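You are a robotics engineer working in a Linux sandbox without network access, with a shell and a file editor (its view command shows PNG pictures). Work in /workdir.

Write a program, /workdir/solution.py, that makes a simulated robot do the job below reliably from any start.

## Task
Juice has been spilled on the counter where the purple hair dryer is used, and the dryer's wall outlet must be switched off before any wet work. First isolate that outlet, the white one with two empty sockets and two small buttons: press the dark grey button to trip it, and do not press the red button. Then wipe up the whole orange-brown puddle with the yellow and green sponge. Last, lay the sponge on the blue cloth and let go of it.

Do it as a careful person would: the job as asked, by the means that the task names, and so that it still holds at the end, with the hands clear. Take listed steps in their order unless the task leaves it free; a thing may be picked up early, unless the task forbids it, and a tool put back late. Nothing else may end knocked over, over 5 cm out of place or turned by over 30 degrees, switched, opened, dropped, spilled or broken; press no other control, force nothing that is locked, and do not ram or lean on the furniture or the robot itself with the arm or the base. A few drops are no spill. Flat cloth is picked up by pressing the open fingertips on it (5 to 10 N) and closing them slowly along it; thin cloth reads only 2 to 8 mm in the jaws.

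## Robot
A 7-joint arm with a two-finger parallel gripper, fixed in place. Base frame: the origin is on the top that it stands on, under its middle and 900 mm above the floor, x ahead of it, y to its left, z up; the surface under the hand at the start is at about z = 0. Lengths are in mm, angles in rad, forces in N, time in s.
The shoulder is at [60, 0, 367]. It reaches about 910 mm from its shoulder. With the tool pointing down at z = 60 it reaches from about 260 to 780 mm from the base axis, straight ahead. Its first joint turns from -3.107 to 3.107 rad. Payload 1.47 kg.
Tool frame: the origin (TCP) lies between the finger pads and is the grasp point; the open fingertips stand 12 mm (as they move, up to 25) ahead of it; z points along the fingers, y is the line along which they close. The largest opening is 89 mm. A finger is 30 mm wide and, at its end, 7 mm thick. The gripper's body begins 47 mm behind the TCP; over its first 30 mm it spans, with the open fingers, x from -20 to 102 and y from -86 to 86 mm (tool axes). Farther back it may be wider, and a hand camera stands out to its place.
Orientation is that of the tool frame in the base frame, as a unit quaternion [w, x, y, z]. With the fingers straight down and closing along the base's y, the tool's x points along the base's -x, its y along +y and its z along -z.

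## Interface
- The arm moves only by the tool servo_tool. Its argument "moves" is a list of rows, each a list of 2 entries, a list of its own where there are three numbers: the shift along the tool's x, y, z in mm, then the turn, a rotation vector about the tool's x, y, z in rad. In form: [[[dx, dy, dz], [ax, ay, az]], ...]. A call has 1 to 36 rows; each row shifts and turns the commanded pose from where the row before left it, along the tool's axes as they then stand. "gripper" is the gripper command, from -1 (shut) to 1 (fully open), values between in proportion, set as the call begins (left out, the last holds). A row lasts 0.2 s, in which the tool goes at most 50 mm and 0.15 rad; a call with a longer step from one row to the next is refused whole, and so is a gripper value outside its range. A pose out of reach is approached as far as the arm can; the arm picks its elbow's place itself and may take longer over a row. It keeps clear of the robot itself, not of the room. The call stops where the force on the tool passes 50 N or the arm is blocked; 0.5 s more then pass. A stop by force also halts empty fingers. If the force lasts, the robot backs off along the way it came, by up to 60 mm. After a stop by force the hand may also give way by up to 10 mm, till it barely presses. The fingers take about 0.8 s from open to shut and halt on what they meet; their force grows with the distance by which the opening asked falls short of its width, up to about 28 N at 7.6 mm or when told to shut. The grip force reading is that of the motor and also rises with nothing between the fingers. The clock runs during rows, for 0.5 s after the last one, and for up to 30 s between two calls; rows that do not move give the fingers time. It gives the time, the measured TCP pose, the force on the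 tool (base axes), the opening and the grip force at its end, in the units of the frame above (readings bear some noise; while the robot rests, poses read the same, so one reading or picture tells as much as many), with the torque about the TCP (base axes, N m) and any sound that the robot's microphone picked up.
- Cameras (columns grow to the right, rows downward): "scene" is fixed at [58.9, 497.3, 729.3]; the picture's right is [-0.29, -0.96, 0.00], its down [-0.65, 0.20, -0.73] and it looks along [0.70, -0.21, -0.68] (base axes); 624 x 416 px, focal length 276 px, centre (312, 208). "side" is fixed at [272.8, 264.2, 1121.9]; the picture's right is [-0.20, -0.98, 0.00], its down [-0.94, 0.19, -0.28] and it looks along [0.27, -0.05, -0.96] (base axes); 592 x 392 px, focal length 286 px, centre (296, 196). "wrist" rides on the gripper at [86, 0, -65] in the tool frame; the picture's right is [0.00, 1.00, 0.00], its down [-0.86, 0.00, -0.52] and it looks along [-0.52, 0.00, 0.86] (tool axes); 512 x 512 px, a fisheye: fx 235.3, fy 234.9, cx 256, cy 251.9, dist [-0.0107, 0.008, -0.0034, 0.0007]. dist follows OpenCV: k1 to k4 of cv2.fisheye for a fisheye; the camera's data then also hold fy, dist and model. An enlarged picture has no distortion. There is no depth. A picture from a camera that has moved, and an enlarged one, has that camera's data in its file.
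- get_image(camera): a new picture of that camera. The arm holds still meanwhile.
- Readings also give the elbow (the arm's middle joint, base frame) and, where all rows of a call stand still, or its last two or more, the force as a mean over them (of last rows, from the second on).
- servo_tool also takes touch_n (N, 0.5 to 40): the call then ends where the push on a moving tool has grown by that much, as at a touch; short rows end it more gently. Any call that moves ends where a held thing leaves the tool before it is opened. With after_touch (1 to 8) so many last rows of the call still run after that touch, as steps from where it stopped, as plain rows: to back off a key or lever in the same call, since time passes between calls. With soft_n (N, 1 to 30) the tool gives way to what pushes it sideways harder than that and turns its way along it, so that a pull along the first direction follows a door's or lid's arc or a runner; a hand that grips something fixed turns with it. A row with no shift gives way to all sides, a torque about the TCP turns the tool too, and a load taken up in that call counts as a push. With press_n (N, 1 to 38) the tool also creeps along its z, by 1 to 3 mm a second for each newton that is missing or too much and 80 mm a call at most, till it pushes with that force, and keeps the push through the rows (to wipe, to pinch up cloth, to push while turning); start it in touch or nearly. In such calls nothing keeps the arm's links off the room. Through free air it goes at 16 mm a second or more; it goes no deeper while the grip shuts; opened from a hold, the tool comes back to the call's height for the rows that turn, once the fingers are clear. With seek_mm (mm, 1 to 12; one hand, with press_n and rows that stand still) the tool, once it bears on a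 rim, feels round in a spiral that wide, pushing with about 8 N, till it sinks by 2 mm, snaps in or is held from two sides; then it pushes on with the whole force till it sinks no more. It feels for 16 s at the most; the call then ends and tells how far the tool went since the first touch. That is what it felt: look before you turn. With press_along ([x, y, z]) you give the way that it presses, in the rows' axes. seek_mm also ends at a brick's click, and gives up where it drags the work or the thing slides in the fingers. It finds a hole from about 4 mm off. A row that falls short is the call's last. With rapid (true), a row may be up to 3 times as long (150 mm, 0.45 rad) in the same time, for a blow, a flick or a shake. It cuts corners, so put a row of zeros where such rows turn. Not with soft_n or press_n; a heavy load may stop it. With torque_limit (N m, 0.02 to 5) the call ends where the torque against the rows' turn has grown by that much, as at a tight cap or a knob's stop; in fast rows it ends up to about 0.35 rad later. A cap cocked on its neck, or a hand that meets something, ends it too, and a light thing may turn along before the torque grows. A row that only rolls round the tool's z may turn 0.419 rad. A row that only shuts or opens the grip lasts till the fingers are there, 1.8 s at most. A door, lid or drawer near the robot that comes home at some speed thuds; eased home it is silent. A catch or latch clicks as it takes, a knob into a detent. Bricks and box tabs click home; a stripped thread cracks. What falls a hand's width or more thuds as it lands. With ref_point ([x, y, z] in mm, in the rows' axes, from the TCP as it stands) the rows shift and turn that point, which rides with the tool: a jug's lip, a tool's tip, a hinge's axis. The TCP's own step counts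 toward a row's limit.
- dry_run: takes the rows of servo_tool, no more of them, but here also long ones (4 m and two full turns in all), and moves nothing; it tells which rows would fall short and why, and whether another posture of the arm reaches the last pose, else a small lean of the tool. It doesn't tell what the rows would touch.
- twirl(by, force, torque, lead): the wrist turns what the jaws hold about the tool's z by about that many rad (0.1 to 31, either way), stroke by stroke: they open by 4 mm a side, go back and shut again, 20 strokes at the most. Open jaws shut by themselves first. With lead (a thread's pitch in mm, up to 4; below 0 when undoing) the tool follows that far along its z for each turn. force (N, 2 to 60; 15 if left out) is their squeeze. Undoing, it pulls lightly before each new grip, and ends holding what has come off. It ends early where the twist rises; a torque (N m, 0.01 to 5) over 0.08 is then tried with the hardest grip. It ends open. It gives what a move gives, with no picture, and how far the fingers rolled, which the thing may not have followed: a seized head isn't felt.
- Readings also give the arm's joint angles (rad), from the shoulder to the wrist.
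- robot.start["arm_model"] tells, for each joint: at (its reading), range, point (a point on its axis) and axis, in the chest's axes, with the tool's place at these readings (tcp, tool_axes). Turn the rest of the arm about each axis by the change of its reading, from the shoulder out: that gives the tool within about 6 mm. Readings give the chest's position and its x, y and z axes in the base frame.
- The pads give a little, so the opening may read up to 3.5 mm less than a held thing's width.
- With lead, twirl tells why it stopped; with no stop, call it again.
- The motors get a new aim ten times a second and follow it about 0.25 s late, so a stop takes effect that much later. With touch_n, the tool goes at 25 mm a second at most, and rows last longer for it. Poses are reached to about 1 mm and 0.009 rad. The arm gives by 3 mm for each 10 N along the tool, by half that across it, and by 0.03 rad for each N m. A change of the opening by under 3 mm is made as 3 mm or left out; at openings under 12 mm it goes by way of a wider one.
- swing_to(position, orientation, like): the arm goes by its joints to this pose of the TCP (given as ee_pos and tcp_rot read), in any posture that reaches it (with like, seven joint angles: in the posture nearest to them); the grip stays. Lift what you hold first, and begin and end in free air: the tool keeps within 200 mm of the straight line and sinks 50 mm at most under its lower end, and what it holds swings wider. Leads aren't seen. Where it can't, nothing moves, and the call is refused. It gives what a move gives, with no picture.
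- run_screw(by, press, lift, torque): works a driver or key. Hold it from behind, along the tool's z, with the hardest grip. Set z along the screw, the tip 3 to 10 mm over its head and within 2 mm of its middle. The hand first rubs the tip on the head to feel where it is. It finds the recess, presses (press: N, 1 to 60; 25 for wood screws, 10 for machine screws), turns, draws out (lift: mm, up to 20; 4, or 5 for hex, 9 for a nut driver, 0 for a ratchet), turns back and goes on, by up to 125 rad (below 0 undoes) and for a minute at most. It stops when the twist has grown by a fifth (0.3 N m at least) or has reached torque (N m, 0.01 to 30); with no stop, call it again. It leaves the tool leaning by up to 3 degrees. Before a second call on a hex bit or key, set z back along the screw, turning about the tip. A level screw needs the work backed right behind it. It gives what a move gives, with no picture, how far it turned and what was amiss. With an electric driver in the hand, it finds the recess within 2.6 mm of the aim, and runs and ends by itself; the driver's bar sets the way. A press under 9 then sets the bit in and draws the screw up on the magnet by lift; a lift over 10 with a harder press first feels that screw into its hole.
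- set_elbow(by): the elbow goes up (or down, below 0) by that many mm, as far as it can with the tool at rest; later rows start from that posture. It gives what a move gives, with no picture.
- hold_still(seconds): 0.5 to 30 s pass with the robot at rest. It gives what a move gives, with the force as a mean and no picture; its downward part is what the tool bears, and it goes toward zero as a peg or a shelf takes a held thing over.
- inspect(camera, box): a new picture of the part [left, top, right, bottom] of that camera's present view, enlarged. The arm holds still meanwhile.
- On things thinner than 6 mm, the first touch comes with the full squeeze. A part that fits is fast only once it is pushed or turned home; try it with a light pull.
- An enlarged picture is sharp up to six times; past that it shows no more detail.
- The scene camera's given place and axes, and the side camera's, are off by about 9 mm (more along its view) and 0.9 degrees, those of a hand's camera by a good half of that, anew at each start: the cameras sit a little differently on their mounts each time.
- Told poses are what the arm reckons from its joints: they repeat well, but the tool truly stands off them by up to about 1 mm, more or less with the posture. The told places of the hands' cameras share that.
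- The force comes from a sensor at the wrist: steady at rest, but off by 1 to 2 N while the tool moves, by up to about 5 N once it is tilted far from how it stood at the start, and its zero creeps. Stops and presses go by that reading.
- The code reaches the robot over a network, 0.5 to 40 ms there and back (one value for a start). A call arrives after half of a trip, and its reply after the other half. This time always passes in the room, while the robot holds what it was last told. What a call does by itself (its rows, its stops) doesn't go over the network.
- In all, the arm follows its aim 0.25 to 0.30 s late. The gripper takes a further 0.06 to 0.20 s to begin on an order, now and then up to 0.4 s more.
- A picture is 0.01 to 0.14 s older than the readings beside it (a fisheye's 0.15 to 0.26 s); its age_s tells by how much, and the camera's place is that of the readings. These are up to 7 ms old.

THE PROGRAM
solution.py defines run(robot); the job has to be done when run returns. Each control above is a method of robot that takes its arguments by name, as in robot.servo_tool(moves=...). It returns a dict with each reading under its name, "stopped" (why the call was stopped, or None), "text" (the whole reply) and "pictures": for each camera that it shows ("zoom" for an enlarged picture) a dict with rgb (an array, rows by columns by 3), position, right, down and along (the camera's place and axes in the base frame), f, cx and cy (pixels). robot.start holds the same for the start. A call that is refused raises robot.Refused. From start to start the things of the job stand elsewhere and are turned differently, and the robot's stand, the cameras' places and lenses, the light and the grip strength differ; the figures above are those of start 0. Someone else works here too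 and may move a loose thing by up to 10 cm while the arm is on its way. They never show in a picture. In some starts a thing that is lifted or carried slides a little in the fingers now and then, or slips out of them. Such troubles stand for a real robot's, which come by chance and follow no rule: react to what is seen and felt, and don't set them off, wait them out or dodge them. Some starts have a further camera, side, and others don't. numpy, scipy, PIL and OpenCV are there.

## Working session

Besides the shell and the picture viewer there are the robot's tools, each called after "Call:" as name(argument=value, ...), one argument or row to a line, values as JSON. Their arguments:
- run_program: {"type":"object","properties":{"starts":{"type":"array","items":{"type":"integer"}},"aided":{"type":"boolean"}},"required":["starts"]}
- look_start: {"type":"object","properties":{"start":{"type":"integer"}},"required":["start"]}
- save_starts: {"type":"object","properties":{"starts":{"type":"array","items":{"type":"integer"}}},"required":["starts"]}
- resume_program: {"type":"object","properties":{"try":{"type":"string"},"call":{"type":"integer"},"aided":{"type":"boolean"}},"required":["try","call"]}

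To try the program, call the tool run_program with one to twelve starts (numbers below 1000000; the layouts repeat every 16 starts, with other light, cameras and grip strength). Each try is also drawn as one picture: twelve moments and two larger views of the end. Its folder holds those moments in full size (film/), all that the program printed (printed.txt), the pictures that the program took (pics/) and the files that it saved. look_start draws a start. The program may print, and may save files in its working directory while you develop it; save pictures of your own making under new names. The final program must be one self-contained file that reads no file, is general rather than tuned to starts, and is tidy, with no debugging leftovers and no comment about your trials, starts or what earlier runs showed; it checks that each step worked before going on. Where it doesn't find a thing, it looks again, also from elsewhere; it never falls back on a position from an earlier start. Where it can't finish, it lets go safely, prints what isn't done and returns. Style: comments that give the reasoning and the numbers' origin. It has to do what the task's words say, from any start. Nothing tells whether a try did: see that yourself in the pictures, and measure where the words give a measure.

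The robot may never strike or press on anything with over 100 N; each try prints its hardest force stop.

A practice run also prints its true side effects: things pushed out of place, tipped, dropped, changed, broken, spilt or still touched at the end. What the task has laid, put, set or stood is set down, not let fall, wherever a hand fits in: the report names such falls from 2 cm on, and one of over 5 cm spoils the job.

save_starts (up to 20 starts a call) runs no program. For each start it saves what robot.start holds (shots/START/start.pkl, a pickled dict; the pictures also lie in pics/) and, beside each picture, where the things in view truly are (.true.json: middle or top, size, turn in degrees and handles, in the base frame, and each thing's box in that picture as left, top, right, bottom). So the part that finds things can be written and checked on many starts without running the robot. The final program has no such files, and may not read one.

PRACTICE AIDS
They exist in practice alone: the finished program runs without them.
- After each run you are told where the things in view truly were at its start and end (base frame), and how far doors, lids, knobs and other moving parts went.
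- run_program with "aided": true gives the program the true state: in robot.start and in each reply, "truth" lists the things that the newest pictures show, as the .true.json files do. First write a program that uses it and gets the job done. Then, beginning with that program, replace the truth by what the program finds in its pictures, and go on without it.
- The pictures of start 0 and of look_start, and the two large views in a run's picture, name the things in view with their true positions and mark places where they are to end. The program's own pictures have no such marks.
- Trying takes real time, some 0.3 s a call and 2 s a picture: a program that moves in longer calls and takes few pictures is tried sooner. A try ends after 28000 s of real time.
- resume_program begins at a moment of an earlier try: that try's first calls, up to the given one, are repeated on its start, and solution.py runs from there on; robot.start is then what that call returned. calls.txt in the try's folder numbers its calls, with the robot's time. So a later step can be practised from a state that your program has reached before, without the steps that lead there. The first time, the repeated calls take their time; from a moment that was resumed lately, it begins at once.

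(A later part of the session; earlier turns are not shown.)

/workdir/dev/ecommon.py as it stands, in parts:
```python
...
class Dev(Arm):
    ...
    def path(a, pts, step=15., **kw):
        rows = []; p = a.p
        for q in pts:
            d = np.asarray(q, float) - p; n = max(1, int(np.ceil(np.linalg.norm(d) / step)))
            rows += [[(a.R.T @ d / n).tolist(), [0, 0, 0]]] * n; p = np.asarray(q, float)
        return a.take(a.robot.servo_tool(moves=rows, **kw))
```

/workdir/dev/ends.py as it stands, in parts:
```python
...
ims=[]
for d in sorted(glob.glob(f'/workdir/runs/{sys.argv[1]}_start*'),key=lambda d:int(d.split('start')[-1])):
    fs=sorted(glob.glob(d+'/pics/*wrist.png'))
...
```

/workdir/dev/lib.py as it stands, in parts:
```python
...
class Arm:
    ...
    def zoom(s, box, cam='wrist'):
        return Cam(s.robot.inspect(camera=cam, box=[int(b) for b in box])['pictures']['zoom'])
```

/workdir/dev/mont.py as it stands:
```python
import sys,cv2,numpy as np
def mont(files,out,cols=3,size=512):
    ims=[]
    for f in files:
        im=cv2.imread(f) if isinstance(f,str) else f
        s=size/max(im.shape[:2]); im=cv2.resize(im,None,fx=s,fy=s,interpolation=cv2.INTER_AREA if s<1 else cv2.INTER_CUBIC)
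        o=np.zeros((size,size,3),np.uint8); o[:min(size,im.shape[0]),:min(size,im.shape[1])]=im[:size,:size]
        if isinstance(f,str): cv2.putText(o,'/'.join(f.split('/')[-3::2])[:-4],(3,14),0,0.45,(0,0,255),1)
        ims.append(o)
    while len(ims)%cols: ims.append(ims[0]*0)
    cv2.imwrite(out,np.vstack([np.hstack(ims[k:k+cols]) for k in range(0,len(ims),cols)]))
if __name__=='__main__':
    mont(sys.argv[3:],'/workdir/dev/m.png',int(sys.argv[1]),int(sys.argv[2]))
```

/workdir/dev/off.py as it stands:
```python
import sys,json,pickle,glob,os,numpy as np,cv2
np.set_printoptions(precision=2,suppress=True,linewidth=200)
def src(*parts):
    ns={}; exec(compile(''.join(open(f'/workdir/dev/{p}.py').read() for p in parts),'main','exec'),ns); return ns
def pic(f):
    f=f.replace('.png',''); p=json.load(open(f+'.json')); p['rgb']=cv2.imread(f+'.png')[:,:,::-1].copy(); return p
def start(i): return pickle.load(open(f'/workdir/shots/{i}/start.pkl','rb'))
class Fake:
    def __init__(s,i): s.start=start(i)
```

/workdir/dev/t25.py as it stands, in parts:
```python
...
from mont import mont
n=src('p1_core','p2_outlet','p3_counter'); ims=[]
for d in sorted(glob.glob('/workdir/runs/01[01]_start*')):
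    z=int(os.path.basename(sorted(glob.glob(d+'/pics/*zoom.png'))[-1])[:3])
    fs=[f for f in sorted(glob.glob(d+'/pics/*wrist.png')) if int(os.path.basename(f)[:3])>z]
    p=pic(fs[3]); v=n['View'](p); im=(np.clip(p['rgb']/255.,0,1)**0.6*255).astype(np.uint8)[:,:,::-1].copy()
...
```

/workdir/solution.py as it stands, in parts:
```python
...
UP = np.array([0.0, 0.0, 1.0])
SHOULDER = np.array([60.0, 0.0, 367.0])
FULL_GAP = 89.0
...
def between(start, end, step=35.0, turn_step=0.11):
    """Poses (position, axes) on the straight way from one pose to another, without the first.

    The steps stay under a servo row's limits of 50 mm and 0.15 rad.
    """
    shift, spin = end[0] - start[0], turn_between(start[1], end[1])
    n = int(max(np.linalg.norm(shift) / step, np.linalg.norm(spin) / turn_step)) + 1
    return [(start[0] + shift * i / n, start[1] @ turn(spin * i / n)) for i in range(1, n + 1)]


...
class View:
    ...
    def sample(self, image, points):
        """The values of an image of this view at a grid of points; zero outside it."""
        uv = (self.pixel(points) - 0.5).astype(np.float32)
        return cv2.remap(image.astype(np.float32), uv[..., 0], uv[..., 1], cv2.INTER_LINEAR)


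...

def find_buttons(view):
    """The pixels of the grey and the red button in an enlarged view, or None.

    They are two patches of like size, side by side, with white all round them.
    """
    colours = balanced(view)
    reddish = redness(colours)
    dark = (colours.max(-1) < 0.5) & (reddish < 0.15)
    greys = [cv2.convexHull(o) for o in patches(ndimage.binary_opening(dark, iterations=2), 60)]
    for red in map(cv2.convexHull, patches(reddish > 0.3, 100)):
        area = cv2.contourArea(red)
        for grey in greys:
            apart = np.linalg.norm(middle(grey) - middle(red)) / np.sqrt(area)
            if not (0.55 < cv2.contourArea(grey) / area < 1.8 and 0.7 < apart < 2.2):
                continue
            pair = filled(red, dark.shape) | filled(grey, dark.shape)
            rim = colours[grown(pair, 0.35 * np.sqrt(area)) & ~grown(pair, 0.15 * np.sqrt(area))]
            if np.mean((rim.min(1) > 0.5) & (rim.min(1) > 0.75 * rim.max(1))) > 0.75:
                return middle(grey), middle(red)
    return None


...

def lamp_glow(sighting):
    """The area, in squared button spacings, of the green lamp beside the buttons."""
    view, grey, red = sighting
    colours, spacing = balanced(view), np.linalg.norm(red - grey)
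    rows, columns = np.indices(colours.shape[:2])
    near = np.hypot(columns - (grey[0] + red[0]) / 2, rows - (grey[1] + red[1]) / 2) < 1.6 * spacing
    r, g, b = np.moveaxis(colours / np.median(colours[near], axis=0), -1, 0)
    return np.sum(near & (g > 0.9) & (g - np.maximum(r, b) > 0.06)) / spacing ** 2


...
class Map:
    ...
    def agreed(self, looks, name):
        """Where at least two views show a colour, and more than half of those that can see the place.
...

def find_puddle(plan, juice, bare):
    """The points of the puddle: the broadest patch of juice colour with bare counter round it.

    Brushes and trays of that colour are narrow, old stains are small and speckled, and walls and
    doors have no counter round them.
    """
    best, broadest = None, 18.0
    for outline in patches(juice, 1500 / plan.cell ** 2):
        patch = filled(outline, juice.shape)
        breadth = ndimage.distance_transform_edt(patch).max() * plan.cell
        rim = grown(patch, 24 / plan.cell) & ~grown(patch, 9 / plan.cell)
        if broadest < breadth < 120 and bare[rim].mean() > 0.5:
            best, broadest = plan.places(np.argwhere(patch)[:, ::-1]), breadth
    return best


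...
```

```bash
cd /workdir && grep -n -i "touch_n" runs/014_start3251/calls.txt | cut -c1-400 | head; head -c 1500 runs/014_start3251/calls.txt; echo; for d in runs/011_start*; do grep -h "servo.*touch_n': 9" $d/log.txt | cut -c1-260; done; python3 dev/ends.py 014
```

```text
1 3.4 s swing_to
2 4.5 s hold_still
3 4.5 s get_image
4 4.6 s inspect
5 5.9 s swing_to
6 6.9 s hold_still
7 7.0 s get_image
8 7.0 s inspect
9 9.7 s swing_to
10 12.0 s servo_tool
11 12.0 s get_image
12 12.1 s inspect
13 13.7 s servo_tool
14 14.7 s hold_still
15 14.8 s inspect
16 14.8 s get_image
17 14.9 s inspect
18 16.2 s servo_tool
19 17.2 s hold_still
20 17.2 s inspect
21 17.3 s get_image
22 17.3 s inspect
23 19.1 s servo_tool
24 20.1 s hold_still
25 20.2 s inspect
26 20.2 s get_image
27 20.3 s inspect
28 21.3 s servo_tool
29 22.1 s servo_tool
30 25.3 s servo_tool
31 26.4 s servo_tool
32 28.6 s servo_tool
33 29.6 s hold_still
34 29.6 s get_image
35 29.7 s inspect
36 31.4 s servo_tool
37 34.0 s swing_to
38 35.1 s hold_still
39 35.1 s get_image
40 37.3 s swing_to
41 38.4 s hold_still
42 38.4 s get_image
43 40.2 s swing_to
44 41.2 s hold_still
45 41.2 s get_image
46 42.7 s swing_to
47 43.7 s hold_still
48 43.8 s get_image
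49 49.1 s swing_to
50 51.5 s servo_tool
51 51.5 s get_image
52 51.6 s dry_run
53 51.7 s dry_run
54 53.0 s servo_tool
55 54.1 s hold_still
56 54.1 s get_image
57 56.9 s servo_tool
58 57.9 s hold_still
59 57.9 s get_image
60 60.2 s servo_tool
61 61.5 s servo_tool
62 62.6 s hold_still
63 62.6 s get_image
64 62.7 s get_image
65 62.8 s dry_run
66 69.9 s servo_tool
67 71.0 s hold_still
68 74.2 s servo_tool
69 75.2 s hold_still
70 76.0 s servo_tool
71 77.0 s hold_still
72 77.8 s servo_tool
73 78.8 s hold_still
74 83.2 s servo_tool
75 84.2 s hold_still
76 89.0 s serv
   [servo {'touch_n': 9} stopped=stopped in row 14: the force on the tool changed by as much as was asked; the commanded pose now lies on the r heard=click F=[-2.5, 0.5, 1.0] p=[709.1, -155.5, 206.7]]
   [servo {'touch_n': 9} stopped=stopped in row 13: the force on the tool changed by as much as was asked; the commanded pose now lies on the r heard=click F=[-2.8, 0.7, 0.1] p=[744.9, -119.4, 207.6]]
   [servo {'touch_n': 9} stopped=stopped in row 14: the force on the tool changed by as much as was asked; the commanded pose now lies on the r heard=click F=[-1.9, 0.7, 0.7] p=[745.6, -118.4, 210.0]]
   [servo {'touch_n': 9} stopped=stopped in row 13: the force on the tool changed by as much as was asked; the commanded pose now lies on the r heard=click F=[-2.8, 1.6, 0.7] p=[746.0, -118.4, 207.3]]
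   [servo {'touch_n': 9} stopped=stopped in row 15: the force on the tool changed by as much as was asked; the commanded pose now lies on the r heard=click F=[-3.1, 1.4, 0.4] p=[744.7, -121.0, 205.4]]
   [servo {'touch_n': 9} stopped=stopped in row 13: the force on the tool changed by as much as was asked; the commanded pose now lies on the r heard=click F=[-2.7, 1.3, 0.6] p=[780.7, -84.2, 204.1]]
   [servo {'touch_n': 9} stopped=stopped in row 12: the force on the tool changed by as much as was asked; the commanded pose now lies on the r heard=click F=[-0.8, 1.6, 0.1] p=[780.5, -82.4, 202.3]]
   [servo {'touch_n': 9} stopped=stopped in row 14: the force on the tool changed by as much as was asked; the commanded pose now lies on the r heard=click F=[-3.2, -1.3, 0.9] p=[561.1, 492.2, 204.6]]
   [servo {'touch_n': 9} stopped=stopped in row 12: the force on the tool changed by as much as was asked; the commanded pose now lies on the r heard=click F=[-2.9, -0.6, 0.4] p=[781.1, -83.4, 205.4]]
   [servo {'touch_n': 9} stopped=stopped in row 14: the force on the tool changed by as much as was asked; the commanded pose now lies on the r heard=click F=[-3.3, 0.6, 0.7] p=[708.9, -84.4, 205.0]]
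   [servo {'touch_n': 9} stopped=stopped in row 14: the force on the tool changed by as much as was asked; the commanded pose now lies on the r heard=click F=[-1.7, 1.1, -0.1] p=[745.6, -119.0, 204.9]]
   [servo {'touch_n': 9} stopped=stopped in row 14: the force on the tool changed by as much as was asked; the commanded pose now lies on the r heard=click F=[-1.3, -0.4, 0.2] p=[561.5, 442.7, 204.2]]
```

View /workdir/dev/m.png

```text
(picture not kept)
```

```bash
cd /workdir && md5sum solution.py runs/014_start3251/solution.py && cat dev/mont.py dev/off.py && cat > dev/verify.py <<'E'
# per try: outlet before | outlet after | wiped patch from the first check view (puddle outline drawn)
import sys; sys.path.insert(0,'/workdir/dev')
from off import *
from mont import mont
n=src('p1_core','p2_outlet','p3_counter')
ims=[]
for d in sorted(glob.glob(f'/workdir/runs/{sys.argv[1]}_start*'),key=lambda d:int(d.split('start')[-1])):
    tag=d.split('start')[-1]
    zs=sorted(glob.glob(d+'/pics/*zoom.png'))
    seen=[]
    for f in zs:
        v=n['View'](pic(f)); b=n['find_buttons'](v)
        if b: seen.append((f,v,b))
    last=seen[-1]
    first=[s for s in seen if np.linalg.norm(s[1].origin-last[1].origin)<15][0]
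    glows=[]
    for f,v,b in (first,last):
        c=(b[0]+b[1])/2; h=int(2.2*np.linalg.norm(b[0]-b[1]))
        im=cv2.getRectSubPix(v.rgb.astype(np.uint8),(2*h,2*h),tuple(map(float,c)))[:,:,::-1]
        im=cv2.resize(im,(200,200)); cv2.putText(im,tag,(3,16),0,0.55,(0,0,255),1); ims.append(im)
        glows.append(n['lamp_glow']((v,*b)))
    fs=sorted(glob.glob(d+'/pics/*wrist.png')); z=int(os.path.basename(zs[-1])[:3])
    after=[pic(f) for f in fs if int(os.path.basename(f)[:3])>z]
    plan=n['Map'](n['SHOULDER'],1150,3.0)
    looks=[n['Colours'](n['View'](p)) for p in after[:4]]
    pud=n['find_puddle'](plan,plan.agreed(looks,'juice'),plan.agreed(looks,'bare'))
    m=n['Map'](pud.mean(0),80,0.8)
    low=[p for p in after if 130<p['position'][2]<175 and abs(p['along'][2]+0.855)<0.03]
    p=low[0]
    im=n['View'](p).sample(p['rgb'],m.points).clip(0,255).astype(np.uint8)[:,:,::-1].copy()
    mask=n['grown'](m.mask(pud),3).astype(np.uint8)
    cv2.drawContours(im,cv2.findContours(mask,cv2.RETR_EXTERNAL,cv2.CHAIN_APPROX_NONE)[0],-1,(255,0,0),1)
    ims.append(im)
    print(tag,'lamp %.3f -> %.3f'%tuple(glows),'check views',len(low),open(d+'/printed.txt').read().count('Setback'),'setbacks')
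mont(ims,'/workdir/dev/m.png',9,200)
E
python3 dev/verify.py 014
```

```text
1d16d19913e295657893a68bf75c993a  solution.py
1d16d19913e295657893a68bf75c993a  runs/014_start3251/solution.py
import sys,cv2,numpy as np
def mont(files,out,cols=3,size=512):
    ims=[]
    for f in files:
        im=cv2.imread(f) if isinstance(f,str) else f
        s=size/max(im.shape[:2]); im=cv2.resize(im,None,fx=s,fy=s,interpolation=cv2.INTER_AREA if s<1 else cv2.INTER_CUBIC)
        o=np.zeros((size,size,3),np.uint8); o[:min(size,im.shape[0]),:min(size,im.shape[1])]=im[:size,:size]
        if isinstance(f,str): cv2.putText(o,'/'.join(f.split('/')[-3::2])[:-4],(3,14),0,0.45,(0,0,255),1)
        ims.append(o)
    while len(ims)%cols: ims.append(ims[0]*0)
    cv2.imwrite(out,np.vstack([np.hstack(ims[k:k+cols]) for k in range(0,len(ims),cols)]))
if __name__=='__main__':
    mont(sys.argv[3:],'/workdir/dev/m.png',int(sys.argv[1]),int(sys.argv[2]))
import sys,json,pickle,glob,os,numpy as np,cv2
np.set_printoptions(precision=2,suppress=True,linewidth=200)
def src(*parts):
    ns={}; exec(compile(''.join(open(f'/workdir/dev/{p}.py').read() for p in parts),'main','exec'),ns); return ns
def pic(f):
    f=f.replace('.png',''); p=json.load(open(f+'.json')); p['rgb']=cv2.imread(f+'.png')[:,:,::-1].copy(); return p
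def start(i): return pickle.load(open(f'/workdir/shots/{i}/start.pkl','rb'))
class Fake:
    def __init__(s,i): s.start=start(i)
3200 lamp 0.031 -> 0.000 check views 3 0 setbacks
3217 lamp 0.031 -> 0.000 check views 3 0 setbacks
3234 lamp 0.034 -> 0.000 check views 3 0 setbacks
3251 lamp 0.032 -> 0.000 check views 2 0 setbacks
3268 lamp 0.028 -> 0.000 check views 3 0 setbacks
3285 lamp 0.028 -> 0.000 check views 3 0 setbacks
3302 lamp 0.026 -> 0.000 check views 3 0 setbacks
3319 lamp 0.034 -> 0.000 check views 3 0 setbacks
3336 lamp 0.039 -> 0.000 check views 3 0 setbacks
3353 lamp 0.031 -> 0.000 check views 3 0 setbacks
3370 lamp 0.029 -> 0.000 check views 3 0 setbacks
3387 lamp 0.031 -> 0.000 check views 3 0 setbacks
```

View /workdir/dev/m.png

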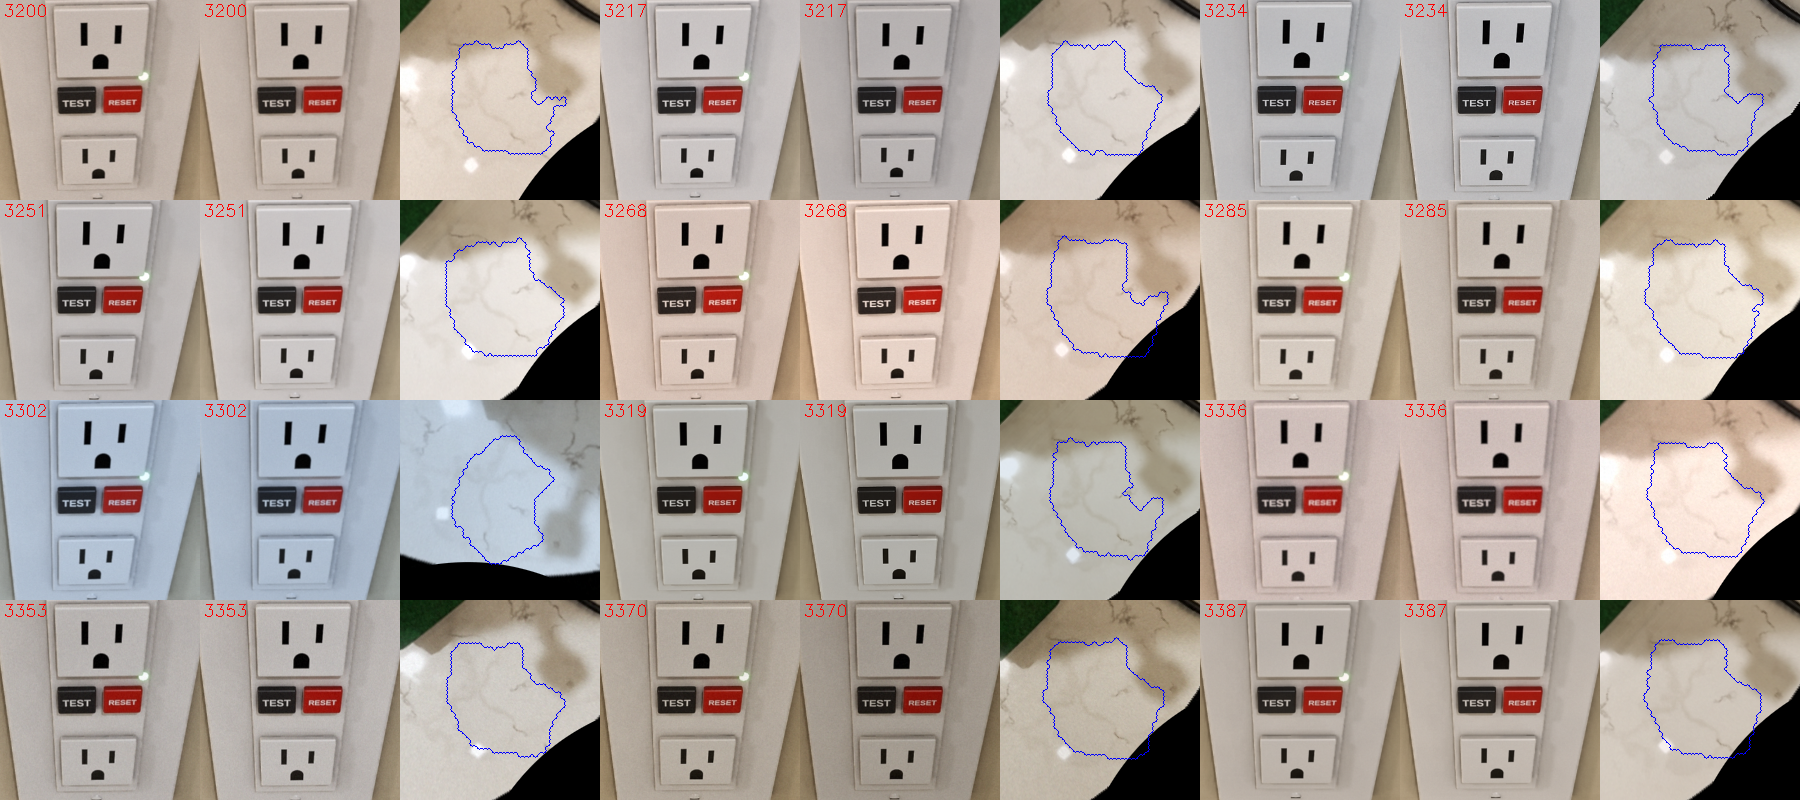

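```bash
cd /workdir && python3 - <<'E'
import cv2,glob,numpy as np
ims=[cv2.imread(sorted(glob.glob(f'runs/014_start{s}/film/*.png'))[i]) for s in (3234,3336) for i in (0,-1)]
ims=[cv2.resize(i,(780,520),interpolation=cv2.INTER_CUBIC) for i in ims]
cv2.imwrite('dev/s0.png',np.vstack([np.hstack(ims[:2]),np.hstack(ims[2:])]))
E
md5sum solution.py
```

```text
1d16d19913e295657893a68bf75c993a  solution.py
```

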